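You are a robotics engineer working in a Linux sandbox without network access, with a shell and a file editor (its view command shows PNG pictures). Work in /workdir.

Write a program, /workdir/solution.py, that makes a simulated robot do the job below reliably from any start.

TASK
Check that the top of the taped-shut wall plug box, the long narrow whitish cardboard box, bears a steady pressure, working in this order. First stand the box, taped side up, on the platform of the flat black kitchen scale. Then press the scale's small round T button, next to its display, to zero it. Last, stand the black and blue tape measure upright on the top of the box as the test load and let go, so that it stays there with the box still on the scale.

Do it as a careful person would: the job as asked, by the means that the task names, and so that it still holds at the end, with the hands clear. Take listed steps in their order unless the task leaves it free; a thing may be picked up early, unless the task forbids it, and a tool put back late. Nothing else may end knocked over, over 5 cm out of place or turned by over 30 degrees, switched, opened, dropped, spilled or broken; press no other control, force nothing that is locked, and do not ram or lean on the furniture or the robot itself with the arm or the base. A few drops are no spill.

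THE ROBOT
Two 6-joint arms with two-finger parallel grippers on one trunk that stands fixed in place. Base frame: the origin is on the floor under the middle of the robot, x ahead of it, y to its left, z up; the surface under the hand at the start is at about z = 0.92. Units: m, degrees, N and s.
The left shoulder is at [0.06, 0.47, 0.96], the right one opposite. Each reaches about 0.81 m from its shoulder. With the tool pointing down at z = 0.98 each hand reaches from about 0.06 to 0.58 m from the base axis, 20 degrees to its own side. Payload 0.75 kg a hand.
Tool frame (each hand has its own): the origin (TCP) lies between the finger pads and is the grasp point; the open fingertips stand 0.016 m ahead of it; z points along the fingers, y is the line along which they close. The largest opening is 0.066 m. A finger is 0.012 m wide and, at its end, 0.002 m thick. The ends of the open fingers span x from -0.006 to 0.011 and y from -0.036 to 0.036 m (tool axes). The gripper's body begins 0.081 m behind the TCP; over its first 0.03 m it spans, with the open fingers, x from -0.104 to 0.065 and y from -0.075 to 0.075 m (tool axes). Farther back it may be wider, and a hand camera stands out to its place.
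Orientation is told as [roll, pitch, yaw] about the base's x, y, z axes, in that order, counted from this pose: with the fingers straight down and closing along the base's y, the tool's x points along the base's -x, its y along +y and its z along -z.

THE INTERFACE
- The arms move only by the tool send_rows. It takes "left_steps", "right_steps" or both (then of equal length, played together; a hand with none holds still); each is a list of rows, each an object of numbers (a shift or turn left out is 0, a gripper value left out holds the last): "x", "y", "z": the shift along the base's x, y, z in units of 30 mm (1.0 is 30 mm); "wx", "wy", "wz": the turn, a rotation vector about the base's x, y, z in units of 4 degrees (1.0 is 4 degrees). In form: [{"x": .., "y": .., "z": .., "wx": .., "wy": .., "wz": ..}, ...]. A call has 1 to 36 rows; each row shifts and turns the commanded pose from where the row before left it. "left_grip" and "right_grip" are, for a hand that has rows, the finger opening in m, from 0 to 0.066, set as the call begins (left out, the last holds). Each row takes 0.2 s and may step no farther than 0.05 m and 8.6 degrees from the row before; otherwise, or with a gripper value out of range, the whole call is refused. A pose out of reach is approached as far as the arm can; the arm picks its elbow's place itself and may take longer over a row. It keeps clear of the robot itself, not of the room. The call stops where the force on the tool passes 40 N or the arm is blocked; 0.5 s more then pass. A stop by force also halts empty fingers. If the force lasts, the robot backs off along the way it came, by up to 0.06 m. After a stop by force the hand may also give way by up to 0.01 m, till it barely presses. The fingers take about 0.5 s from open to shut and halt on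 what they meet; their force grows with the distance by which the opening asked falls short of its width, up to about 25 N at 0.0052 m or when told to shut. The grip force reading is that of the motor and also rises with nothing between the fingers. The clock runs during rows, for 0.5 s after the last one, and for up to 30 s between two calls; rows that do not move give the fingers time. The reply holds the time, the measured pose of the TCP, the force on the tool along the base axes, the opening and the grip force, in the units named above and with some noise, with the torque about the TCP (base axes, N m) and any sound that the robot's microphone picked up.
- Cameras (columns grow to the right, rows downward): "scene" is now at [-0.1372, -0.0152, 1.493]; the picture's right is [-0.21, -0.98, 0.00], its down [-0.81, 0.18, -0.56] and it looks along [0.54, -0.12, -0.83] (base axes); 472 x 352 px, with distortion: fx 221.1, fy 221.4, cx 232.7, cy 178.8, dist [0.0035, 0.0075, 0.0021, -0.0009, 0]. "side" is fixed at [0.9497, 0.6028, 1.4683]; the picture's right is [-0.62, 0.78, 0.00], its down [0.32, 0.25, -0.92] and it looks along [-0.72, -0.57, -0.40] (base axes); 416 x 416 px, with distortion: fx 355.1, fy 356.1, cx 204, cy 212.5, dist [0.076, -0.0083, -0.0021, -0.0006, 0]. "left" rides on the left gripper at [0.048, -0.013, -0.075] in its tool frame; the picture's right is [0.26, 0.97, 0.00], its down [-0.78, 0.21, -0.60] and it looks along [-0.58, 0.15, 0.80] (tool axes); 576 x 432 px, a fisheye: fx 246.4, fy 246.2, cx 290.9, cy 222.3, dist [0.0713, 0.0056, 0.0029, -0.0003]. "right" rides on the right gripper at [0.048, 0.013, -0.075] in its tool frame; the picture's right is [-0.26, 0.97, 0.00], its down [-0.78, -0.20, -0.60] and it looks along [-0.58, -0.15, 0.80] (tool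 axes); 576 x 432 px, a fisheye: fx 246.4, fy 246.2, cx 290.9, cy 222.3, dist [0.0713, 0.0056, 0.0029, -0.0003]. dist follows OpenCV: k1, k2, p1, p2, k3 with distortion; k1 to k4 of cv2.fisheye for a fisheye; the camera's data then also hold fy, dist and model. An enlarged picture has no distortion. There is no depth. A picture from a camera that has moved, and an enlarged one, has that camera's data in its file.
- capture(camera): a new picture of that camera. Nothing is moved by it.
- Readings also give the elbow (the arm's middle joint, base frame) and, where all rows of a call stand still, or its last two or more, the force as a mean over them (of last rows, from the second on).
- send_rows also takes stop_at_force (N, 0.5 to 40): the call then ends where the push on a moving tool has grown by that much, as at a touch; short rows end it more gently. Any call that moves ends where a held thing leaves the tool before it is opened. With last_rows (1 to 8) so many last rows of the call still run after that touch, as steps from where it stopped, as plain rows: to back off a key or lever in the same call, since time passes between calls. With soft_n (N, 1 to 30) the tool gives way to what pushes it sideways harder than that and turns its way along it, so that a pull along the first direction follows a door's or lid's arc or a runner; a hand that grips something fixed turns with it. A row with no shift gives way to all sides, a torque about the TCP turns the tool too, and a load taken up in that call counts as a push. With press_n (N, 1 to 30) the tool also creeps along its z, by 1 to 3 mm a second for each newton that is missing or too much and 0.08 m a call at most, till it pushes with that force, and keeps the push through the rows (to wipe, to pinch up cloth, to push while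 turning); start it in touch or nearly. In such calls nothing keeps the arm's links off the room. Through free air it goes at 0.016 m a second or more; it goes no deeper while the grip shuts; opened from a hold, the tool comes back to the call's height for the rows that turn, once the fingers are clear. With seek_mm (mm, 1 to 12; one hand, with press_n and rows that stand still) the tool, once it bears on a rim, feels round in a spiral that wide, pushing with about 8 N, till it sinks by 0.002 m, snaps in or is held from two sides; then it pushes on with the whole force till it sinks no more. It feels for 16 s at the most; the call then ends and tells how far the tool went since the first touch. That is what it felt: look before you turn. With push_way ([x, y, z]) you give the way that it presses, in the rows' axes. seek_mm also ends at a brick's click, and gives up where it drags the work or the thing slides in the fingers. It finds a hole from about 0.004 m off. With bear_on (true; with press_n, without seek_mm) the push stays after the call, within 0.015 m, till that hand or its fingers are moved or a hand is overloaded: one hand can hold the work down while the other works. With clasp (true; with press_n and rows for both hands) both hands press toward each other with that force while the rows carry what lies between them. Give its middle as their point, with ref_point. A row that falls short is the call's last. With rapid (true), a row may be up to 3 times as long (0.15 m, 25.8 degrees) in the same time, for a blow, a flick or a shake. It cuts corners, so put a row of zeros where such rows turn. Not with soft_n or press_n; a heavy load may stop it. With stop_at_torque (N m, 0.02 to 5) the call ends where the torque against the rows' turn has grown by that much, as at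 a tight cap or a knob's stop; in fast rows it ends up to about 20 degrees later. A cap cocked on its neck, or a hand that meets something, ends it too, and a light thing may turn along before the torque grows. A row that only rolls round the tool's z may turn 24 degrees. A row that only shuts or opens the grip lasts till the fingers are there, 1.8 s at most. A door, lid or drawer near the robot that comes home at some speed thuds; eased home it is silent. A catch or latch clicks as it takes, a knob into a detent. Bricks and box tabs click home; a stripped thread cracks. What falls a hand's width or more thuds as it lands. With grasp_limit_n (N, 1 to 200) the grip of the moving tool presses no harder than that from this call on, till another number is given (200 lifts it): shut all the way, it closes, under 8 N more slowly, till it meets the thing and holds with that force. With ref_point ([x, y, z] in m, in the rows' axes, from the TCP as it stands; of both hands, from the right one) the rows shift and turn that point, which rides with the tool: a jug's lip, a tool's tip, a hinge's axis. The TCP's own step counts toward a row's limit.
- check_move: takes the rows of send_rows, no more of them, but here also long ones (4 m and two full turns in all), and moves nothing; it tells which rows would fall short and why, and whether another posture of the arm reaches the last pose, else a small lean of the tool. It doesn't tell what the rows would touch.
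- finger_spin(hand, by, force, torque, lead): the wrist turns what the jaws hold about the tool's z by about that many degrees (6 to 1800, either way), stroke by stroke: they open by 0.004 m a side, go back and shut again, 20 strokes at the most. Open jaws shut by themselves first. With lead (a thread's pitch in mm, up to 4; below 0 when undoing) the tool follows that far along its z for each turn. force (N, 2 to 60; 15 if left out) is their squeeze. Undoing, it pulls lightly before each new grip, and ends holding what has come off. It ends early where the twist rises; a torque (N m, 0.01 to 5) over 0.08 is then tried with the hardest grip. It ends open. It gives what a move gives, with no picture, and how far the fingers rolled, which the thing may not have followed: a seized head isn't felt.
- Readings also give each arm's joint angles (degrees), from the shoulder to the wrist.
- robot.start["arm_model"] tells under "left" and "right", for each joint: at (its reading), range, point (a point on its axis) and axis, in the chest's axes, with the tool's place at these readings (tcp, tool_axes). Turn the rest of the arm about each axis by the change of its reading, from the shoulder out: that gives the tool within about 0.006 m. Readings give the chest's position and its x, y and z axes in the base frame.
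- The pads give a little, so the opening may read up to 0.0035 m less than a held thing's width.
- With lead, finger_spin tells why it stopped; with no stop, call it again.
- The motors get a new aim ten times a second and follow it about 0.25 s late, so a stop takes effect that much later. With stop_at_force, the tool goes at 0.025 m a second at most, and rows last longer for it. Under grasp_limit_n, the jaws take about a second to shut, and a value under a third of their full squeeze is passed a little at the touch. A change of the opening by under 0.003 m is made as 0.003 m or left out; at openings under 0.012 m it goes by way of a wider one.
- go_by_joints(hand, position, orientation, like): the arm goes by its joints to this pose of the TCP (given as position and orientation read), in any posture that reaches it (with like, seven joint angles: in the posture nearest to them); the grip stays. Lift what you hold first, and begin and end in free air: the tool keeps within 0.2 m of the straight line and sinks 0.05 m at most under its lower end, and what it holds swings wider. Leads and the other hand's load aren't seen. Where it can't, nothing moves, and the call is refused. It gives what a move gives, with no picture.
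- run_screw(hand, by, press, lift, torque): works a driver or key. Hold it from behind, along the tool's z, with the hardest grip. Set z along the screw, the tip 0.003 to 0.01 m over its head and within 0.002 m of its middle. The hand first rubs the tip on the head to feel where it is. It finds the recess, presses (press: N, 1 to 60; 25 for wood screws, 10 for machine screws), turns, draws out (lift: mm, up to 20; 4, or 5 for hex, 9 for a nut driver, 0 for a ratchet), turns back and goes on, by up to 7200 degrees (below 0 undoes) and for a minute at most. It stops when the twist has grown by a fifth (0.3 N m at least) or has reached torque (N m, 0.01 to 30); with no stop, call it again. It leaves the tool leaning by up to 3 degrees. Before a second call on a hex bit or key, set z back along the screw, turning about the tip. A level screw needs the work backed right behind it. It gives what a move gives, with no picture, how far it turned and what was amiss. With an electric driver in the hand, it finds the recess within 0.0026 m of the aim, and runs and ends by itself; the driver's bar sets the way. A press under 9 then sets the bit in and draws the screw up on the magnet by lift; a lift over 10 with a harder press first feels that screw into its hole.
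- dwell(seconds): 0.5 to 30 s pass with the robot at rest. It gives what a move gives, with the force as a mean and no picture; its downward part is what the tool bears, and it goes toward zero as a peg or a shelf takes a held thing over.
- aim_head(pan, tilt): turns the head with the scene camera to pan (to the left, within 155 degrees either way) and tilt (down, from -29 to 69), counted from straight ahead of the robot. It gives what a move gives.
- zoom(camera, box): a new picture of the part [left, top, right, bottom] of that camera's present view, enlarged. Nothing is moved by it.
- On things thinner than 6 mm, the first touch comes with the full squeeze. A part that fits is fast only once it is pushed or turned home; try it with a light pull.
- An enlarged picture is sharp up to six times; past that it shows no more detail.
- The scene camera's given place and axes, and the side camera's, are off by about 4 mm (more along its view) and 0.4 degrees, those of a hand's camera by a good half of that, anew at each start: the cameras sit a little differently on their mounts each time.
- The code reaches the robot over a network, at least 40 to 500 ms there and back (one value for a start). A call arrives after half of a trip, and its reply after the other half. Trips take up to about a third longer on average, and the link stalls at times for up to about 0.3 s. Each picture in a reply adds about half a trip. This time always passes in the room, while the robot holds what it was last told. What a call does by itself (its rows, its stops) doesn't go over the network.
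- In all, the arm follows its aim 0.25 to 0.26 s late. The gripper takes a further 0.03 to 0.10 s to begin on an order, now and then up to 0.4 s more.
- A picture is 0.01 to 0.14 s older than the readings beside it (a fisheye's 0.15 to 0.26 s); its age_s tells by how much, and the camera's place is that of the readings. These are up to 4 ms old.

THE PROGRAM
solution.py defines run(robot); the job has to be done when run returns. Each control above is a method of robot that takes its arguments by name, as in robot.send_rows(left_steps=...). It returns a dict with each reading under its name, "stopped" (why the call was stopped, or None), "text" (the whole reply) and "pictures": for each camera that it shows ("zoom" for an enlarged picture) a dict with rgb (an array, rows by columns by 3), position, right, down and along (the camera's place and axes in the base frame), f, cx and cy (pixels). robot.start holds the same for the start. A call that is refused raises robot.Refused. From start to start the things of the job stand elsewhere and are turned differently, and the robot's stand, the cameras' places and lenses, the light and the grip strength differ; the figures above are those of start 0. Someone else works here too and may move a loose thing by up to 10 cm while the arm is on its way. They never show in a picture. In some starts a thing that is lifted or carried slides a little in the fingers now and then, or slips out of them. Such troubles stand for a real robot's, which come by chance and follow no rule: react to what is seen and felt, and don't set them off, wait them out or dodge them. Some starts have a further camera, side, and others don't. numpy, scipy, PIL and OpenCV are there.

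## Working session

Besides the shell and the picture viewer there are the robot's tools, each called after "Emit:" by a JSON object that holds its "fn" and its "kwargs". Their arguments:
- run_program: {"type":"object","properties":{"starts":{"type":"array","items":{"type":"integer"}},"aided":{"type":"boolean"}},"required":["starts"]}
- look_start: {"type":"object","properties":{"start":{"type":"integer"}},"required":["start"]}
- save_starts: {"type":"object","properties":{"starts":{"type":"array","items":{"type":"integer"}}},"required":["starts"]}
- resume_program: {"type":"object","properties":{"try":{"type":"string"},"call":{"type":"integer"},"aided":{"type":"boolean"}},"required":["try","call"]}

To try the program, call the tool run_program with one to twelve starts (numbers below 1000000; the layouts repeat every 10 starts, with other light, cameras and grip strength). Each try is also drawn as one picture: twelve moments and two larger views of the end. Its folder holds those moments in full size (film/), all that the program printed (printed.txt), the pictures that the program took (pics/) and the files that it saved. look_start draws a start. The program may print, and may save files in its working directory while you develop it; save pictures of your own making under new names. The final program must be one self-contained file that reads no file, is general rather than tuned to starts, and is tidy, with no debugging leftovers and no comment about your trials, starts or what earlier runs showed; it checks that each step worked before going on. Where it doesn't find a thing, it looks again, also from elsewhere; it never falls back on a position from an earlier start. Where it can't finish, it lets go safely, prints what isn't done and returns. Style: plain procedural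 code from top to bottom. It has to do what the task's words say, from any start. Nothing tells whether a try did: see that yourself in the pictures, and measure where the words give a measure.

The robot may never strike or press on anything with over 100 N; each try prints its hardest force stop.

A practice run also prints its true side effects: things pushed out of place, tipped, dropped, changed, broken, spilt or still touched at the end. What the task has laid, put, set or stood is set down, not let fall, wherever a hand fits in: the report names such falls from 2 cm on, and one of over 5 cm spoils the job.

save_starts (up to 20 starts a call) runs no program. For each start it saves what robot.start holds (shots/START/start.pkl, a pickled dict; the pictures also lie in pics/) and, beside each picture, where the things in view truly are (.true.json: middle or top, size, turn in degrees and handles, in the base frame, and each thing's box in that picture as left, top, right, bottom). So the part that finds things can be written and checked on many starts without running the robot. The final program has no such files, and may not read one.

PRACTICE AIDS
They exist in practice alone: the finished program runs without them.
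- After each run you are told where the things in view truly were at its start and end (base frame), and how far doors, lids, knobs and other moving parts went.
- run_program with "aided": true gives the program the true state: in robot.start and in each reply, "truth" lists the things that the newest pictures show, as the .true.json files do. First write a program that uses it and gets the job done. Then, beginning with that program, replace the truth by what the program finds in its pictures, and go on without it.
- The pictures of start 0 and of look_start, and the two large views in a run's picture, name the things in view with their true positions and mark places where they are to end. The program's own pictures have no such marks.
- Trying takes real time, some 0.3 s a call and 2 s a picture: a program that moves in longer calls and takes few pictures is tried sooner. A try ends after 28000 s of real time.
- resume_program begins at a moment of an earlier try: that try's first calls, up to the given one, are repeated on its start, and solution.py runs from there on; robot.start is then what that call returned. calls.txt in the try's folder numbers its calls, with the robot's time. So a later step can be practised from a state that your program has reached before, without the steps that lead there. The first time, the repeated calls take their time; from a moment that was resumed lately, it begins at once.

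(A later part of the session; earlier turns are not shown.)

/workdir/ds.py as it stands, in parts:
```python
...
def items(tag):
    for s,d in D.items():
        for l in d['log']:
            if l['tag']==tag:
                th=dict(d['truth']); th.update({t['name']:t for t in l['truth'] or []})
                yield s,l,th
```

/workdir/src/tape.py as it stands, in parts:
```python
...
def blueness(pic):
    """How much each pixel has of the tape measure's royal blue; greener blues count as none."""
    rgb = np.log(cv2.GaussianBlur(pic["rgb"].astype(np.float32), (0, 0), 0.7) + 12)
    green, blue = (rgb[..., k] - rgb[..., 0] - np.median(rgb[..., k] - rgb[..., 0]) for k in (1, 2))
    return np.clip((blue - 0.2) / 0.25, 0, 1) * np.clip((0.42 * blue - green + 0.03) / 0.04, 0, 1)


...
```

Emit:
{"fn": "run_program", "kwargs": {"starts": [100,101,102,103,104,105,106,107,108,109,213,316], "aided": false}}

```text
start 100: the program ran to its end; ended at 305 s after 185 calls; force stops 0; side effects: none; picture: runs/015_start100/film.png
truly, at the start (base frame, m): wall plug box middle [0.335, 0.104, 0.965], turned 167.0 degrees; kitchen scale pan top [0.548, -0.1, 0.938], turned -90.0 degrees; kitchen scale tare button middle [0.444, -0.155, 0.939], slid to -0.0 (shut 0.0, open 0.002); tape measure middle [0.3, -0.288, 0.953], turned 4.0 degrees; kitchen scale middle [0.53, -0.1, 0.929], turned -90.0 degrees; left batten screw middle [0.576, 0.39, 0.975], slid to 0.0 (shut 0.0, open 0.022); screw batten middle [0.58, 0.28, 0.942], turned -88.0 degrees; driver bit middle [0.715, 0.51, 1.134], turned to 0.0 degrees (shut 0.0, open 360.0); dented board middle [0.59, -0.42, 0.929], turned -89.0 degrees
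truly, at the end (base frame, m): wall plug box middle [0.538, -0.09, 0.983], turned 130.0 degrees; kitchen scale pan top [0.548, -0.1, 0.938], turned -90.0 degrees; kitchen scale tare button middle [0.444, -0.155, 0.939], slid to -0.0 (shut 0.0, open 0.002); tape measure middle [0.536, -0.09, 1.061], turned 41.0 degrees; left batten screw middle [0.576, 0.39, 0.975], slid to 0.0 (shut 0.0, open 0.022); sanding block middle [0.55, -0.67, 0.936], turned -5.0 degrees; dented board middle [0.59, -0.42, 0.929], turned -89.0 degrees
truly, parts that move: kitchen scale tare button slides from 0 (shut) to 2 (open) mm: -0 at the start, -0 to 2 on the way, -0 at the end; left batten screw slides from 0 (shut) to 22 (open) mm: 0 at the start, 0 to 0 on the way, 0 at the end; driver bit turns from 0 (shut) to 360 (open) degrees: 0 at the start, 0 to 0 on the way, 0 at the end; right batten screw slides from 0 (shut) to 22 (open) mm: 0 at the start, 0 to 0 on the way, 0 at the end; middle batten screw slides from 0 (shut) to 22 (open) mm: 22 at the start, 22 to 22 on the way, 22 at the end
Done: the tape measure stands on the box on the zeroed scale.

start 101: the program ran to its end; ended at 214 s after 141 calls; force stops 0; side effects: none; picture: runs/015_start101/film.png
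truly, at the start (base frame, m): wall plug box middle [0.379, 0.318, 0.965], turned -15.0 degrees; kitchen scale pan top [0.548, 0.0, 0.938], turned -90.0 degrees; kitchen scale tare button middle [0.444, -0.055, 0.939], slid to -0.0 (shut 0.0, open 0.002); tape measure middle [0.419, -0.259, 0.953], turned 104.0 degrees; kitchen scale middle [0.53, 0.0, 0.929], turned -90.0 degrees; right batten screw middle [0.584, 0.27, 0.975], slid to 0.0 (shut 0.0, open 0.022)
truly, at the end (base frame, m): wall plug box middle [0.539, 0.007, 0.983], turned -50.0 degrees; kitchen scale pan top [0.548, 0.0, 0.938], turned -90.0 degrees; kitchen scale tare button middle [0.444, -0.055, 0.939], slid to -0.0 (shut 0.0, open 0.002); tape measure middle [0.533, 0.005, 1.061], turned 49.0 degrees; sanding block middle [0.55, -0.57, 0.936], turned -5.0 degrees; middle batten screw middle [0.58, 0.38, 0.953], slid to 0.022 (shut 0.0, open 0.022); screw batten middle [0.58, 0.38, 0.942], turned -88.0 degrees; microwave power dial middle [0.576, -0.841, 1.114], turned to 180.0 degrees (shut 0.0, open 180.0)
truly, parts that move: kitchen scale tare button slides from 0 (shut) to 2 (open) mm: -0 at the start, -0 to 2 on the way, -0 at the end; right batten screw slides from 0 (shut) to 22 (open) mm: 0 at the start, 0 to 0 on the way, 0 at the end; middle batten screw slides from 0 (shut) to 22 (open) mm: 22 at the start, 22 to 22 on the way, 22 at the end; microwave power dial turns from 0 (shut) to 180 (open) degrees: 180 at the start, 180 to 180 on the way, 180 at the end; left batten screw slides from 0 (shut) to 22 (open) mm: 0 at the start, 0 to 0 on the way, 0 at the end
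Done: the tape measure stands on the box on the zeroed scale.

start 102: the program ran to its end; ended at 312 s after 163 calls; force stops 0; side effects: none; picture: runs/015_start102/film.png
truly, at the start (base frame, m): wall plug box middle [0.324, 0.254, 0.965], turned 26.0 degrees; kitchen scale pan top [0.548, 0.0, 0.938], turned -90.0 degrees; kitchen scale tare button middle [0.444, -0.055, 0.939], slid to -0.0 (shut 0.0, open 0.002); tape measure middle [0.352, -0.126, 0.953], turned 39.0 degrees; kitchen scale middle [0.53, 0.0, 0.929], turned -90.0 degrees; right batten screw middle [0.584, 0.27, 0.975], slid to 0.0 (shut 0.0, open 0.022); screw batten middle [0.58, 0.38, 0.942], turned -88.0 degrees
truly, at the end (base frame, m): wall plug box middle [0.536, 0.01, 0.983], turned -52.0 degrees; kitchen scale pan top [0.548, 0.0, 0.938], turned -90.0 degrees; kitchen scale tare button middle [0.444, -0.055, 0.939], slid to -0.0 (shut 0.0, open 0.002); tape measure middle [0.537, 0.011, 1.061], turned 29.0 degrees; sanding block middle [0.55, -0.57, 0.936], turned -5.0 degrees; screw batten middle [0.58, 0.38, 0.942], turned -88.0 degrees; microwave power dial middle [0.577, -0.84, 1.114], turned to 180.0 degrees (shut 0.0, open 180.0)
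truly, parts that move: kitchen scale tare button slides from 0 (shut) to 2 (open) mm: -0 at the start, -0 to 2 on the way, -0 at the end; right batten screw slides from 0 (shut) to 22 (open) mm: 0 at the start, 0 to 0 on the way, 0 at the end; microwave power dial turns from 0 (shut) to 180 (open) degrees: 180 at the start, 180 to 180 on the way, 180 at the end; middle batten screw slides from 0 (shut) to 22 (open) mm: 22 at the start, 22 to 22 on the way, 22 at the end; left batten screw slides from 0 (shut) to 22 (open) mm: 0 at the start, 0 to 0 on the way, 0 at the end
Done: the tape measure stands on the box on the zeroed scale.

start 103: the program ran to its end; ended at 226 s after 151 calls; force stops 0; side effects: none; picture: runs/015_start103/film.png
truly, at the start (base frame, m): wall plug box middle [0.449, 0.148, 0.965], turned -6.0 degrees; kitchen scale pan top [0.548, 0.0, 0.938], turned -90.0 degrees; kitchen scale tare button middle [0.444, -0.055, 0.939], slid to -0.0 (shut 0.0, open 0.002); tape measure middle [0.325, -0.235, 0.953], turned -38.0 degrees; kitchen scale middle [0.53, 0.0, 0.929], turned -90.0 degrees
truly, at the end (base frame, m): wall plug box middle [0.54, 0.007, 0.983], turned -50.0 degrees; kitchen scale pan top [0.548, 0.0, 0.938], turned -90.0 degrees; kitchen scale tare button middle [0.444, -0.055, 0.939], slid to -0.0 (shut 0.0, open 0.002); tape measure middle [0.538, 0.005, 1.061], turned 39.0 degrees; left batten screw middle [0.576, 0.49, 0.975], slid to 0.0 (shut 0.0, open 0.022); sanding block middle [0.55, -0.57, 0.936], turned -5.0 degrees; screw batten middle [0.58, 0.38, 0.942], turned -88.0 degrees; microwave power dial middle [0.576, -0.841, 1.114], turned to 180.0 degrees (shut 0.0, open 180.0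)
truly, parts that move: kitchen scale tare button slides from 0 (shut) to 2 (open) mm: -0 at the start, -0 to 2 on the way, -0 at the end; right batten screw slides from 0 (shut) to 22 (open) mm: 0 at the start, 0 to 0 on the way, 0 at the end; microwave power dial turns from 0 (shut) to 180 (open) degrees: 180 at the start, 180 to 180 on the way, 180 at the end; middle batten screw slides from 0 (shut) to 22 (open) mm: 22 at the start, 22 to 22 on the way, 22 at the end; left batten screw slides from 0 (shut) to 22 (open) mm: 0 at the start, 0 to 0 on the way, 0 at the end
Done: the tape measure stands on the box on the zeroed scale.

start 104: the program ran to its end; ended at 242 s after 168 calls; force stops 0; side effects: none; picture: runs/015_start104/film.png
truly, at the start (base frame, m): wall plug box middle [0.301, 0.195, 0.965], turned -56.0 degrees; kitchen scale pan top [0.548, 0.0, 0.938], turned -90.0 degrees; kitchen scale tare button middle [0.444, -0.055, 0.939], slid to -0.0 (shut 0.0, open 0.002); tape measure middle [0.307, -0.214, 0.953], turned 178.0 degrees; right batten screw middle [0.584, 0.27, 0.975], slid to 0.0 (shut 0.0, open 0.022); kitchen scale middle [0.53, 0.0, 0.929], turned -90.0 degrees; screw batten middle [0.58, 0.38, 0.942], turned -88.0 degrees; dented board middle [0.59, -0.32, 0.929], turned -89.0 degrees
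truly, at the end (base frame, m): wall plug box middle [0.536, 0.006, 0.983], turned -51.0 degrees; kitchen scale pan top [0.548, 0.0, 0.938], turned -90.0 degrees; kitchen scale tare button middle [0.444, -0.055, 0.939], slid to -0.0 (shut 0.0, open 0.002); tape measure middle [0.541, 0.009, 1.061], turned -139.0 degrees; sanding block middle [0.55, -0.57, 0.936], turned -5.0 degrees; screw batten middle [0.58, 0.38, 0.942], turned -88.0 degrees; microwave power dial middle [0.576, -0.841, 1.114], turned to 180.0 degrees (shut 0.0, open 180.0)
truly, parts that move: kitchen scale tare button slides from 0 (shut) to 2 (open) mm: -0 at the start, -0 to 2 on the way, -0 at the end; right batten screw slides from 0 (shut) to 22 (open) mm: 0 at the start, 0 to 0 on the way, 0 at the end; left batten screw slides from 0 (shut) to 22 (open) mm: 0 at the start, 0 to 0 on the way, 0 at the end; microwave power dial turns from 0 (shut) to 180 (open) degrees: 180 at the start, 180 to 180 on the way, 180 at the end; middle batten screw slides from 0 (shut) to 22 (open) mm: 22 at the start, 22 to 22 on the way, 22 at the end
Done: the tape measure stands on the box on the zeroed scale.

start 105: the program ran to its end; ended at 266 s after 186 calls; force stops 0; side effects: none; picture: runs/015_start105/film.png
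truly, at the start (base frame, m): wall plug box middle [0.295, 0.211, 0.965], turned -118.0 degrees; kitchen scale pan top [0.548, 0.1, 0.938], turned -90.0 degrees; kitchen scale tare button middle [0.444, 0.045, 0.939], slid to -0.0 (shut 0.0, open 0.002); tape measure middle [0.332, -0.11, 0.953], turned 178.0 degrees; sanding block middle [0.55, -0.47, 0.936], turned -5.0 degrees; kitchen scale middle [0.53, 0.1, 0.929], turned -90.0 degrees; microwave power dial middle [0.577, -0.74, 1.114], turned to 180.0 degrees (shut 0.0, open 180.0); microwave timer dial middle [0.577, -0.74, 1.017], turned to -0.0 degrees (shut 0.0, open 300.0); decorator sponge middle [0.65, -0.55, 0.94]; dented board middle [0.59, -0.22, 0.929], turned -89.0 degrees
truly, at the end (base frame, m): wall plug box middle [0.533, 0.104, 0.983], turned -49.0 degrees; kitchen scale pan top [0.548, 0.1, 0.938], turned -90.0 degrees; kitchen scale tare button middle [0.444, 0.045, 0.939], slid to -0.0 (shut 0.0, open 0.002); tape measure middle [0.531, 0.104, 1.061], turned 130.0 degrees; sanding block middle [0.55, -0.47, 0.936], turned -5.0 degrees; microwave power dial middle [0.577, -0.74, 1.114], turned to 180.0 degrees (shut 0.0, open 180.0); screw batten middle [0.58, 0.48, 0.942], turned -88.0 degrees; microwave timer dial middle [0.577, -0.74, 1.017], turned to -0.0 degrees (shut 0.0, open 300.0)
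truly, parts that move: kitchen scale tare button slides from 0 (shut) to 2 (open) mm: -0 at the start, -0 to 2 on the way, -0 at the end; microwave power dial turns from 0 (shut) to 180 (open) degrees: 180 at the start, 180 to 180 on the way, 180 at the end; microwave timer dial turns from 0 (shut) to 300 (open) degrees: -0 at the start, -0 to -0 on the way, -0 at the end; left batten screw slides from 0 (shut) to 22 (open) mm: 0 at the start, 0 to 0 on the way, 0 at the end; right batten screw slides from 0 (shut) to 22 (open) mm: 0 at the start, 0 to 0 on the way, 0 at the end; middle batten screw slides from 0 (shut) to 22 (open) mm: 22 at the start, 22 to 22 on the way, 22 at the end
Done: the tape measure stands on the box on the zeroed scale.

start 106: the program ran to its end; ended at 275 s after 191 calls; force stops 0; side effects: none; picture: runs/015_start106/film.png
truly, at the start (base frame, m): wall plug box middle [0.496, 0.339, 0.965], turned -96.0 degrees; kitchen scale pan top [0.598, 0.05, 0.938], turned -90.0 degrees; kitchen scale tare button middle [0.494, -0.005, 0.939], slid to -0.0 (shut 0.0, open 0.002); tape measure middle [0.415, -0.211, 0.953], turned -7.0 degrees; sanding block middle [0.6, -0.52, 0.936], turned -5.0 degrees; kitchen scale middle [0.58, 0.05, 0.929], turned -90.0 degrees; right batten screw middle [0.634, 0.32, 0.975], slid to 0.0 (shut 0.0, open 0.022)
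truly, at the end (base frame, m): wall plug box middle [0.59, 0.056, 0.983], turned -48.0 degrees; kitchen scale pan top [0.598, 0.05, 0.938], turned -90.0 degrees; kitchen scale tare button middle [0.494, -0.005, 0.939], slid to -0.0 (shut 0.0, open 0.002); tape measure middle [0.591, 0.056, 1.061], turned -38.0 degrees; sanding block middle [0.6, -0.52, 0.936], turned -5.0 degrees; screw batten middle [0.63, 0.43, 0.942], turned -88.0 degrees
truly, parts that move: kitchen scale tare button slides from 0 (shut) to 2 (open) mm: -0 at the start, -0 to 2 on the way, -0 at the end; right batten screw slides from 0 (shut) to 22 (open) mm: 0 at the start, 0 to 0 on the way, 0 at the end; microwave power dial turns from 0 (shut) to 180 (open) degrees: 180 at the start, 180 to 180 on the way, 180 at the end; left batten screw slides from 0 (shut) to 22 (open) mm: 0 at the start, 0 to 0 on the way, 0 at the end; middle batten screw slides from 0 (shut) to 22 (open) mm: 22 at the start, 22 to 22 on the way, 22 at the end; driver bit turns from 0 (shut) to 360 (open) degrees: 0 at the start, 0 to 0 on the way, 0 at the end; cordless screwdriver trigger slides from 0 (shut) to 8 (open) mm: -0 at the start, -0 to -0 on the way, -0 at the end; driver direction switch turns from -10 (shut) to 10 (open) degrees: -10 at the start, -10 to -10 on the way, -10 at the end
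Done: the tape measure stands on the box on the zeroed scale.

start 107: the program ran to its end; ended at 229 s after 156 calls; force stops 0; side effects: none; picture: runs/015_start107/film.png
truly, at the start (base frame, m): wall plug box middle [0.333, 0.248, 0.965], turned 109.0 degrees; kitchen scale pan top [0.548, 0.0, 0.938], turned -90.0 degrees; kitchen scale tare button middle [0.444, -0.055, 0.939], slid to -0.0 (shut 0.0, open 0.002); tape measure middle [0.434, -0.291, 0.953], turned -55.0 degrees; kitchen scale middle [0.53, 0.0, 0.929], turned -90.0 degrees; right batten screw middle [0.584, 0.27, 0.975], slid to 0.0 (shut 0.0, open 0.022)
truly, at the end (base frame, m): wall plug box middle [0.539, 0.007, 0.983], turned 128.0 degrees; kitchen scale pan top [0.548, 0.0, 0.938], turned -90.0 degrees; kitchen scale tare button middle [0.444, -0.055, 0.939], slid to -0.0 (shut 0.0, open 0.002); tape measure middle [0.539, 0.006, 1.061], turned 38.0 degrees; sanding block middle [0.55, -0.57, 0.936], turned -5.0 degrees; middle batten screw middle [0.58, 0.38, 0.953], slid to 0.022 (shut 0.0, open 0.022); screw batten middle [0.58, 0.38, 0.942], turned -88.0 degrees; microwave power dial middle [0.576, -0.841, 1.114], turned to 180.0 degrees (shut 0.0, open 180.0)
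truly, parts that move: kitchen scale tare button slides from 0 (shut) to 2 (open) mm: -0 at the start, -0 to 2 on the way, -0 at the end; right batten screw slides from 0 (shut) to 22 (open) mm: 0 at the start, 0 to 0 on the way, 0 at the end; middle batten screw slides from 0 (shut) to 22 (open) mm: 22 at the start, 22 to 22 on the way, 22 at the end; microwave power dial turns from 0 (shut) to 180 (open) degrees: 180 at the start, 180 to 180 on the way, 180 at the end; left batten screw slides from 0 (shut) to 22 (open) mm: 0 at the start, 0 to 0 on the way, 0 at the end
Done: the tape measure stands on the box on the zeroed scale.

start 108: the program ran to its end; ended at 223 s after 142 calls; force stops 0; side effects: none; picture: runs/015_start108/film.png
truly, at the start (base frame, m): wall plug box middle [0.377, 0.143, 0.965], turned -178.0 degrees; kitchen scale pan top [0.548, -0.1, 0.938], turned -90.0 degrees; kitchen scale tare button middle [0.444, -0.155, 0.939], slid to -0.0 (shut 0.0, open 0.002); tape measure middle [0.439, -0.293, 0.953], turned -122.0 degrees; left batten screw middle [0.576, 0.39, 0.975], slid to 0.0 (shut 0.0, open 0.022); kitchen scale middle [0.53, -0.1, 0.929], turned -90.0 degrees; screw batten middle [0.58, 0.28, 0.942], turned -88.0 degrees; driver bit middle [0.715, 0.51, 1.134], turned to 0.0 degrees (shut 0.0, open 360.0); right batten screw middle [0.584, 0.17, 0.975], slid to 0.0 (shut 0.0, open 0.022)
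truly, at the end (base frame, m): wall plug box middle [0.538, -0.091, 0.983], turned 130.0 degrees; kitchen scale pan top [0.548, -0.1, 0.938], turned -90.0 degrees; kitchen scale tare button middle [0.444, -0.155, 0.939], slid to -0.0 (shut 0.0, open 0.002); tape measure middle [0.539, -0.089, 1.061], turned -141.0 degrees; left batten screw middle [0.576, 0.39, 0.975], slid to 0.0 (shut 0.0, open 0.022); sanding block middle [0.55, -0.67, 0.936], turned -5.0 degrees; dented board middle [0.59, -0.42, 0.929], turned -89.0 degrees; driver bit middle [0.715, 0.51, 1.134], turned to 0.0 degrees (shut 0.0, open 360.0)
truly, parts that move: kitchen scale tare button slides from 0 (shut) to 2 (open) mm: -0 at the start, -0 to 2 on the way, -0 at the end; left batten screw slides from 0 (shut) to 22 (open) mm: 0 at the start, 0 to 0 on the way, 0 at the end; driver bit turns from 0 (shut) to 360 (open) degrees: 0 at the start, 0 to 0 on the way, 0 at the end; right batten screw slides from 0 (shut) to 22 (open) mm: 0 at the start, 0 to 0 on the way, 0 at the end; middle batten screw slides from 0 (shut) to 22 (open) mm: 22 at the start, 22 to 22 on the way, 22 at the end
Done: the tape measure stands on the box on the zeroed scale.

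start 109: the program ran to its end; ended at 243 s after 139 calls; force stops 0; side effects: none; picture: runs/015_start109/film.png
truly, at the start (base frame, m): wall plug box middle [0.303, 0.226, 0.965], turned -109.0 degrees; kitchen scale pan top [0.548, 0.0, 0.938], turned -90.0 degrees; kitchen scale tare button middle [0.444, -0.055, 0.939], slid to -0.0 (shut 0.0, open 0.002); tape measure middle [0.358, -0.282, 0.953], turned -40.0 degrees; kitchen scale middle [0.53, 0.0, 0.929], turned -90.0 degrees; right batten screw middle [0.584, 0.27, 0.975], slid to 0.0 (shut 0.0, open 0.022)
truly, at the end (base frame, m): wall plug box middle [0.54, 0.006, 0.983], turned -50.0 degrees; kitchen scale pan top [0.548, 0.0, 0.938], turned -90.0 degrees; kitchen scale tare button middle [0.444, -0.055, 0.939], slid to -0.0 (shut 0.0, open 0.002); tape measure middle [0.538, 0.004, 1.061], turned 39.0 degrees; sanding block middle [0.55, -0.57, 0.936], turned -5.0 degrees; screw batten middle [0.58, 0.38, 0.942], turned -88.0 degrees; microwave power dial middle [0.576, -0.841, 1.114], turned to 180.0 degrees (shut 0.0, open 180.0)
truly, parts that move: kitchen scale tare button slides from 0 (shut) to 2 (open) mm: -0 at the start, -0 to 2 on the way, -0 at the end; right batten screw slides from 0 (shut) to 22 (open) mm: 0 at the start, 0 to 0 on the way, 0 at the end; left batten screw slides from 0 (shut) to 22 (open) mm: 0 at the start, 0 to 0 on the way, 0 at the end; microwave power dial turns from 0 (shut) to 180 (open) degrees: 180 at the start, 180 to 180 on the way, 180 at the end
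Done: the tape measure stands on the box on the zeroed scale.

start 213: the program ran to its end; ended at 294 s after 147 calls; force stops 0; side effects: none; picture: runs/015_start213/film.png
truly, at the start (base frame, m): wall plug box middle [0.449, 0.148, 0.965], turned -5.0 degrees; kitchen scale pan top [0.548, 0.0, 0.938], turned -90.0 degrees; kitchen scale tare button middle [0.444, -0.055, 0.939], slid to -0.0 (shut 0.0, open 0.002); tape measure middle [0.325, -0.235, 0.953], turned -38.0 degrees; kitchen scale middle [0.53, 0.0, 0.929], turned -90.0 degrees
truly, at the end (base frame, m): wall plug box middle [0.542, 0.007, 0.983], turned -60.0 degrees; kitchen scale pan top [0.548, 0.0, 0.938], turned -90.0 degrees; kitchen scale tare button middle [0.444, -0.055, 0.939], slid to -0.0 (shut 0.0, open 0.002); tape measure middle [0.545, 0.007, 1.061], turned 41.0 degrees; left batten screw middle [0.576, 0.49, 0.975], slid to 0.0 (shut 0.0, open 0.022); sanding block middle [0.55, -0.57, 0.936], turned -5.0 degrees; screw batten middle [0.58, 0.38, 0.942], turned -88.0 degrees; microwave power dial middle [0.577, -0.84, 1.114], turned to 180.0 degrees (shut 0.0, open 180.0)
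truly, parts that move: kitchen scale tare button slides from 0 (shut) to 2 (open) mm: -0 at the start, -0 to 2 on the way, -0 at the end; right batten screw slides from 0 (shut) to 22 (open) mm: 0 at the start, 0 to 0 on the way, 0 at the end; middle batten screw slides from 0 (shut) to 22 (open) mm: 22 at the start, 22 to 22 on the way, 22 at the end; left batten screw slides from 0 (shut) to 22 (open) mm: 0 at the start, 0 to 0 on the way, 0 at the end; microwave power dial turns from 0 (shut) to 180 (open) degrees: 180 at the start, 180 to 180 on the way, 180 at the end
Done: the tape measure stands on the box on the zeroed scale.

start 316: the program ran to its end; ended at 316 s after 218 calls; force stops 0; side effects: none; picture: runs/015_start316/film.png
truly, at the start (base frame, m): wall plug box middle [0.496, 0.339, 0.965], turned -96.0 degrees; kitchen scale pan top [0.598, 0.05, 0.938], turned -90.0 degrees; kitchen scale tare button middle [0.494, -0.005, 0.939], slid to -0.0 (shut 0.0, open 0.002); tape measure middle [0.415, -0.211, 0.953], turned -7.0 degrees; sanding block middle [0.6, -0.52, 0.936], turned -5.0 degrees
truly, at the end (base frame, m): wall plug box middle [0.586, 0.062, 0.983], turned -74.0 degrees; kitchen scale pan top [0.598, 0.05, 0.938], turned -90.0 degrees; kitchen scale tare button middle [0.494, -0.005, 0.939], slid to -0.0 (shut 0.0, open 0.002); tape measure middle [0.588, 0.063, 1.061], turned -37.0 degrees; sanding block middle [0.6, -0.52, 0.936], turned -5.0 degrees; left batten screw middle [0.626, 0.54, 0.975], slid to 0.0 (shut 0.0, open 0.022); screw batten middle [0.63, 0.43, 0.942], turned -88.0 degrees
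truly, parts that move: kitchen scale tare button slides from 0 (shut) to 2 (open) mm: -0 at the start, -0 to 2 on the way, -0 at the end; left batten screw slides from 0 (shut) to 22 (open) mm: 0 at the start, 0 to 0 on the way, 0 at the end; microwave power dial turns from 0 (shut) to 180 (open) degrees: 180 at the start, 180 to 180 on the way, 180 at the end; middle batten screw slides from 0 (shut) to 22 (open) mm: 22 at the start, 22 to 22 on the way, 22 at the end; right batten screw slides from 0 (shut) to 22 (open) mm: 0 at the start, 0 to 0 on the way, 0 at the end; driver bit turns from 0 (shut) to 360 (open) degrees: 0 at the start, 0 to 0 on the way, 0 at the end; cordless screwdriver trigger slides from 0 (shut) to 8 (open) mm: -0 at the start, -0 to -0 on the way, -0 at the end; driver direction switch turns from -10 (shut) to 10 (open) degrees: -10 at the start, -10 to -10 on the way, -10 at the end
Done: the tape measure stands on the box on the zeroed scale.
```

```bash
cd /workdir && cp solution.py solution_015.txt && ls runs/015_start100 runs/015_start100/film && head -30 runs/015_start100/calls.txt | cut -c1-200; for d in runs/015_*; do echo "$d: $(grep -c -i -E 'left the tool|stopped' $d/calls.txt) $(cat $d/printed.txt | head -3)"; done
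```

```text
runs/015_start100:
calls.txt
film
film.png
pics
printed.txt
solution.py

runs/015_start100/film:
00_0s.png
01_11s.png
02_39s.png
03_67s.png
04_94s.png
05_113s.png
06_145s.png
07_168s.png
08_202s.png
09_232s.png
10_275s.png
11_305s.png
1 1.2 s send_rows
2 5.1 s send_rows
3 6.5 s aim_head
4 6.7 s capture
5 8.2 s zoom
6 9.1 s capture
7 9.8 s zoom
8 11.4 s capture
9 11.7 s zoom
10 14.1 s zoom
11 20.5 s send_rows
12 22.2 s send_rows
13 23.4 s dwell
14 23.6 s capture
15 28.4 s send_rows
16 29.6 s dwell
17 29.8 s capture
18 33.0 s send_rows
19 34.1 s dwell
20 34.3 s capture
21 36.3 s send_rows
22 37.2 s send_rows
23 38.4 s send_rows
24 39.3 s send_rows
25 40.4 s send_rows
26 41.3 s send_rows
27 44.0 s send_rows
28 45.7 s send_rows
29 46.8 s send_rows
30 46.9 s zoom
runs/015_start100: 0 Done: the tape measure stands on the box on the zeroed scale.
runs/015_start101: 0 Done: the tape measure stands on the box on the zeroed scale.
runs/015_start102: 0 Done: the tape measure stands on the box on the zeroed scale.
runs/015_start103: 0 Done: the tape measure stands on the box on the zeroed scale.
runs/015_start104: 0 Done: the tape measure stands on the box on the zeroed scale.
runs/015_start105: 0 Done: the tape measure stands on the box on the zeroed scale.
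runs/015_start106: 0 Done: the tape measure stands on the box on the zeroed scale.
runs/015_start107: 0 Done: the tape measure stands on the box on the zeroed scale.
runs/015_start108: 0 Done: the tape measure stands on the box on the zeroed scale.
runs/015_start109: 0 Done: the tape measure stands on the box on the zeroed scale.
runs/015_start213: 0 Done: the tape measure stands on the box on the zeroed scale.
runs/015_start316: 0 Done: the tape measure stands on the box on the zeroed scale.
```

View /workdir/runs/015_start100/film.png

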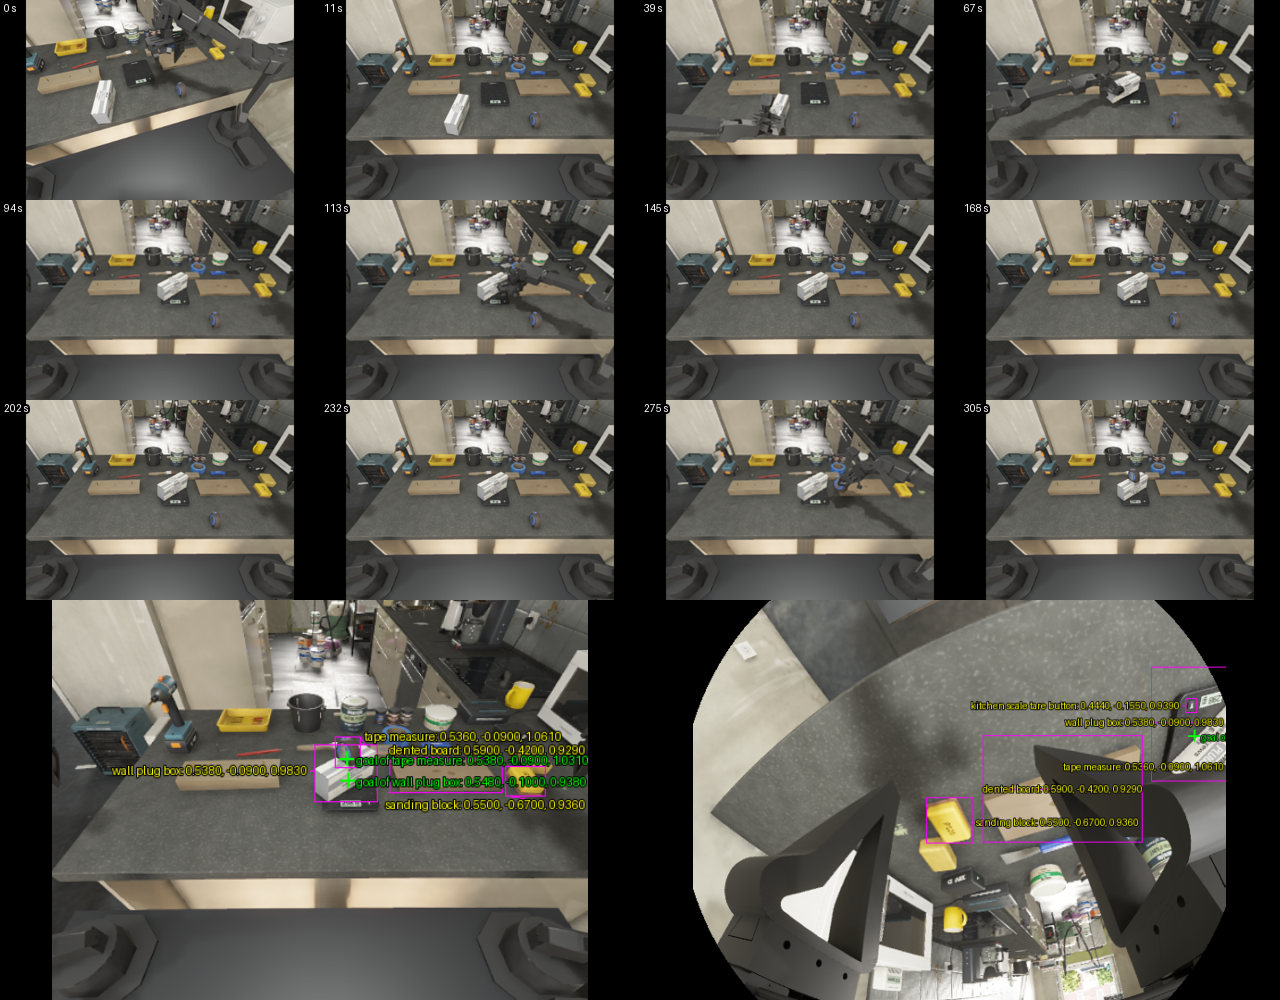

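```bash
cd /workdir && for d in runs/015_*; do echo "== $d"; python3 - $d <<'EOF'
import sys,itertools
L=[l.split() for l in open(sys.argv[1]+'/calls.txt')]
ab={'send_rows':'s','aim_head':'A','capture':'c','zoom':'z','dwell':'d'}
out=''
for k,g in itertools.groupby(L,key=lambda l:ab.get(l[3],'?')):
    n=len(list(g)); out+=k+(str(n) if n>1 else '')
print(out)
EOF
done; sed -n 95,150p runs/015_start100/calls.txt | tr '\n' ';'; ls runs/015_start100/pics | grep png | tr '\n' ' '
```

```text
== runs/015_start100
s2Aczczcz2s2dcsdcsdcs9zs2z2s2z2sz2sz2sz2sz2s2z2szs4zczcz2s2dcsdcs2dcsdcsdcs6zczcz2s2dcs3zczcz3s2dcsdcs3zczcz3s2dcsdcs3zczcz3s2dcsdcsdcs11dcs4zszszs4zczcz2
== runs/015_start101
s2Aczczcz2s2dcsdcsdcsdcsdcs9zs2z2sz2sz2sz2sz2sz2s2z2szszs4zczcz2s2dcsdcs2dcsdcsdcs6zczcz2s2dcsdcsdcs10dcs4zszs4zczcz2
== runs/015_start102
s2Aczczcz2s2dcsdcs3zcz2cz2s2dcsdcsdcs9zs3z2s2z2sz2sz2sz2sz2s2z2szszszszszs4zczcz2s2dcsdcs2dcsdcsdcs6zczcz2s2dcsdcsdcs11dcs4zszszs4zczcz2
== runs/015_start103
s2Aczczcz2s2dcsdcsdcsdcsdcs9zs2z2s2z2sz2sz2sz2sz2sz2szszszszszszs4zczcz2s2dcsdcs2dcsdcsdcs6zczcz2s2dcsdcsdcs11dcs4zs7zczcz2
== runs/015_start104
s2Aczczcz2s2dcsdcsdcsdcs9zs2zszszszszs3z2sz2sz2sz2sz2sz2sz2szszszszszszszszszs4zczcz2s2dcsdcs2dcsdcsdcs6zczcz2s2dcsdcsdcs11dcs4zszszszs4zczcz2
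== runs/015_start105
s2Aczczcz2s2dcsdcsdcsdcs9zs2z2s2z2sz2sz2sz2sz2sz2szszszszszs4zczcz2s2dcsdcs2dcsdcsdcs6zczcz2s2dcsdcsdcs23zczcz2s2dcsdcsdcs11dcs4zszszs4zczcz2
== runs/015_start106
s2Aczczcz2s2dcsdcsdcs10zs2z2s2z2sz2sz2sz2sz2sz2szszszszszszs4zczcz2s2dcsdcs2dcsdcsdcs6zczcz2s2dcsdcsdcs24zczcz2s2dcsdcsdcs11dcs4zszszszszs4zczcz2
== runs/015_start107
s2Aczczcz2s2dcsdcsdcsdcs9zs2z2sz2sz2sz2sz2sz2s2z2szszszszszszszs4zczcz2s2dcsdcs2dcsdcsdcs6zczcz2s2dcsdcsdcsdcs12dcs3zszszszs4zczcz2
== runs/015_start108
s2Aczczcz3s2dcsdcsdcsdcs9zsz2s2z2s2z2sz2sz2sz2s2z2szs4zczcz2s2dcsdcs2dcsdcsdcs6zczcz2s2dcsdcsdcs11dcs3zszszszs4zczcz2
== runs/015_start109
s2Aczczcz2s2dcsdcsdcs9zsz2sz2sz2sz2sz2sz2s2z2szszszszs4zczcz2s2dcsdcs2dcsdcsdcs6zczcz2s2dcsdcsdcs11dcs4zszs4zczcz2
== runs/015_start213
s2Aczczcz2s2dcsdcsdcsdcsdcs9zs2z2s2z2sz2sz2sz2sz2s2z2szszszs4zczcz2s2dcsdcs2dcsdcsdcs6zczcz2s2dcsdcsdcs12dcs4zs7zczcz2
== runs/015_start316
s2Aczczcz2s2dcsdcs3zcz2cz2s2dcsdcsdcsdcs10zs2z2s2z2sz2sz2sz2sz2s2z2szszszszszszszs4zczcz2s2dcsdcs2dcsdcsdcs6zczcz2s2dcsdcsdcs23zczcz2s2dcsdcsdcs11dcs4zszszszs4zcz4AczAcz2
95 149.2 s zoom;96 153.6 s send_rows;97 155.7 s send_rows;98 156.8 s dwell;99 157.0 s capture;100 160.7 s send_rows;101 163.8 s send_rows;102 167.5 s send_rows;103 167.7 s zoom;104 168.3 s capture;105 169.1 s zoom;106 170.5 s capture;107 170.8 s zoom;108 173.2 s zoom;109 175.6 s zoom;110 180.2 s send_rows;111 182.3 s send_rows;112 183.4 s dwell;113 183.6 s capture;114 188.2 s send_rows;115 189.4 s dwell;116 189.5 s capture;117 194.0 s send_rows;118 197.1 s send_rows;119 200.8 s send_rows;120 201.0 s zoom;121 201.6 s capture;122 202.4 s zoom;123 203.6 s capture;124 203.9 s zoom;125 206.0 s zoom;126 207.7 s zoom;127 212.2 s send_rows;128 214.3 s send_rows;129 215.5 s dwell;130 215.6 s capture;131 219.7 s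 send_rows;132 220.9 s dwell;133 221.1 s capture;134 224.3 s send_rows;135 227.4 s send_rows;136 230.9 s send_rows;137 231.1 s zoom;138 231.7 s capture;139 232.4 s zoom;140 233.5 s capture;141 233.8 s zoom;142 236.2 s zoom;143 238.7 s zoom;144 243.2 s send_rows;145 245.2 s send_rows;146 246.4 s dwell;147 246.6 s capture;148 250.6 s send_rows;149 251.8 s dwell;150 251.9 s capture;000_left.png 000_right.png 000_scene.png 000_side.png 005_scene.png 006_zoom.png 007_scene.png 008_zoom.png 009_scene.png 010_zoom.png 011_zoom.png 016_left.png 020_left.png 024_left.png 036_zoom.png 040_zoom.png 041_zoom.png 045_zoom.png 046_zoom.png 048_zoom.png 049_zoom.png 052_zoom.png 053_zoom.png 055_zoom.png 056_zoom.png 059_zoom.png 060_zoom.png 063_zoom.png 064_zoom.png 067_zoom.png 074_zoom.png 075_scene.png 076_zoom.png 077_scene.png 078_zoom.png 079_zoom.png 084_right.png 088_right.png 093_right.png 096_right.png 100_right.png 109_zoom.png 110_scene.png 111_zoom.png 112_scene.png 113_zoom.png 114_zoom.png 119_right.png 124_zoom.png 125_scene.png 126_zoom.png 127_scene.png 128_zoom.png 129_zoom.png 130_zoom.png 135_right.png 138_right.png 143_zoom.png 144_scene.png 145_zoom.png 146_scene.png 147_zoom.png 148_zoom.png 149_zoom.png 154_right.png 157_right.png 162_zoom.png 163_scene.png 164_zoom.png 165_scene.png 166_zoom.png 167_zoom.png 168_zoom.png 173_right.png 176_right.png 179_right.png 194_right.png 199_zoom.png 201_zoom.png 203_zoom.png 209_zoom.png 210_scene.png 211_zoom.png 212_scene.png 213_zoom.png 214_zoom.png 
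```

```bash
cd /workdir && cat runs/015_start100/pics/119_right.json; ls runs/015_start316/pics | grep png | tail -14 | tr '\n' ' '; cat > t17.py <<'EOF'
import json,glob,sys
from PIL import Image
for f in ('arm','edges','things','tape','scale','find'): exec(open(f'/workdir/src/{f}.py').read())
def load(p):
    j=json.load(open(p[:-4]+'.json')); j={k:(np.array(v) if isinstance(v,list) else v) for k,v in j.items()}; j['rgb']=np.array(Image.open(p).convert('RGB')); return j
if __name__=='__main__':
    rows=[]
    for p in sys.argv[1:]:
        pic=load('runs/'+p+'.png'); b=(np.dstack([blueness(pic)]*3)*255).astype(np.uint8)
        rows.append(np.vstack([cv2.resize(x,(480,360)) for x in (pic['rgb'],b)]))
    Image.fromarray(np.hstack(rows)).save('v/m.png')
EOF
python3 t17.py 015_start100/pics/119_right 015_start100/pics/138_right 015_start100/pics/179_right 015_start100/pics/128_zoom
```

```text
{"position": [0.1628, -0.29, 1.0743], "right": [0.1198, 0.9752, 0.186], "down": [0.1367, -0.2018, 0.9698], "along": [0.9833, -0.0908, -0.1575], "f": 246.4, "cx": 290.9, "cy": 222.3, "fy": 246.2, "dist": [0.0713, 0.0056, 0.0029, -0.0003], "model": "fisheye", "age_s": 0.157}226_zoom.png 228_zoom.png 230_zoom.png 236_zoom.png 237_scene.png 238_zoom.png 239_zoom.png 240_zoom.png 241_zoom.png 243_scene.png 244_zoom.png 246_scene.png 247_zoom.png 248_zoom.png 
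```

View /workdir/v/m.png

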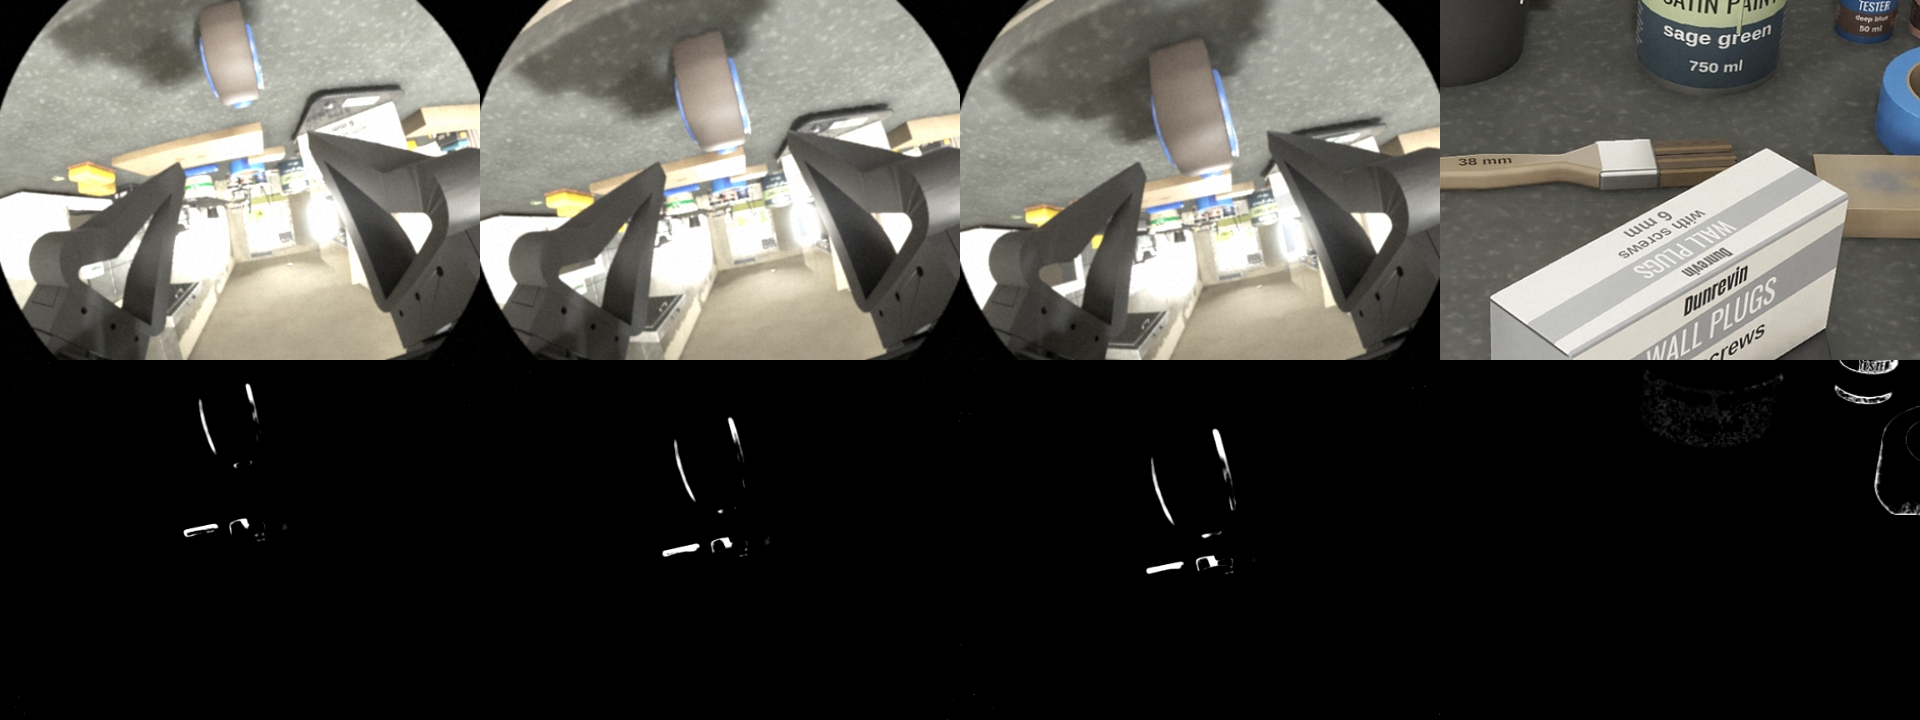

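```bash
cd /workdir && python3 t17.py 015_start316/pics/240_zoom 015_start316/pics/244_zoom 015_start316/pics/247_zoom 015_start316/pics/248_zoom && python3 - <<'EOF'
from t17 import *
pic=load('runs/015_start100/pics/138_right.png'); r=pic['rgb']
print(np.median(r.reshape(-1,3),axis=0))
for y in (80,100,120,140,160):
    print(y,[tuple(int(v) for v in r[y,x]) for x in range(230,330) if int(r[y,x,2])-int(r[y,x,0])>8])
EOF
```

```text
[158. 156. 140.]
80 [(132, 135, 160), (125, 142, 188), (120, 148, 212), (120, 157, 227), (129, 165, 236), (139, 169, 234), (141, 165, 215), (141, 157, 186), (140, 148, 158)]
100 [(71, 73, 81), (87, 97, 121), (115, 128, 164), (126, 136, 174), (122, 124, 151), (155, 157, 172), (188, 197, 221), (218, 236, 255), (222, 246, 255), (210, 239, 255), (197, 228, 255), (178, 205, 243), (165, 186, 219), (151, 164, 182), (144, 151, 153)]
120 [(86, 92, 107), (104, 117, 150), (130, 153, 199), (147, 172, 225), (150, 171, 217), (140, 149, 179), (138, 136, 148), (173, 178, 193), (198, 215, 239), (210, 236, 255), (216, 248, 255), (217, 250, 255), (214, 245, 255), (204, 232, 255), (183, 203, 225), (170, 182, 192)]
140 [(164, 174, 188), (152, 169, 205), (150, 173, 224), (152, 179, 233), (148, 167, 213), (138, 148, 175), (177, 181, 190), (197, 211, 226), (216, 239, 253), (222, 252, 255), (219, 253, 255), (207, 242, 249), (207, 234, 243), (231, 248, 255), (246, 252, 255)]
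160 [(164, 172, 178), (146, 157, 181), (127, 146, 186), (121, 142, 194), (121, 140, 192), (123, 135, 172), (122, 127, 145)]
```

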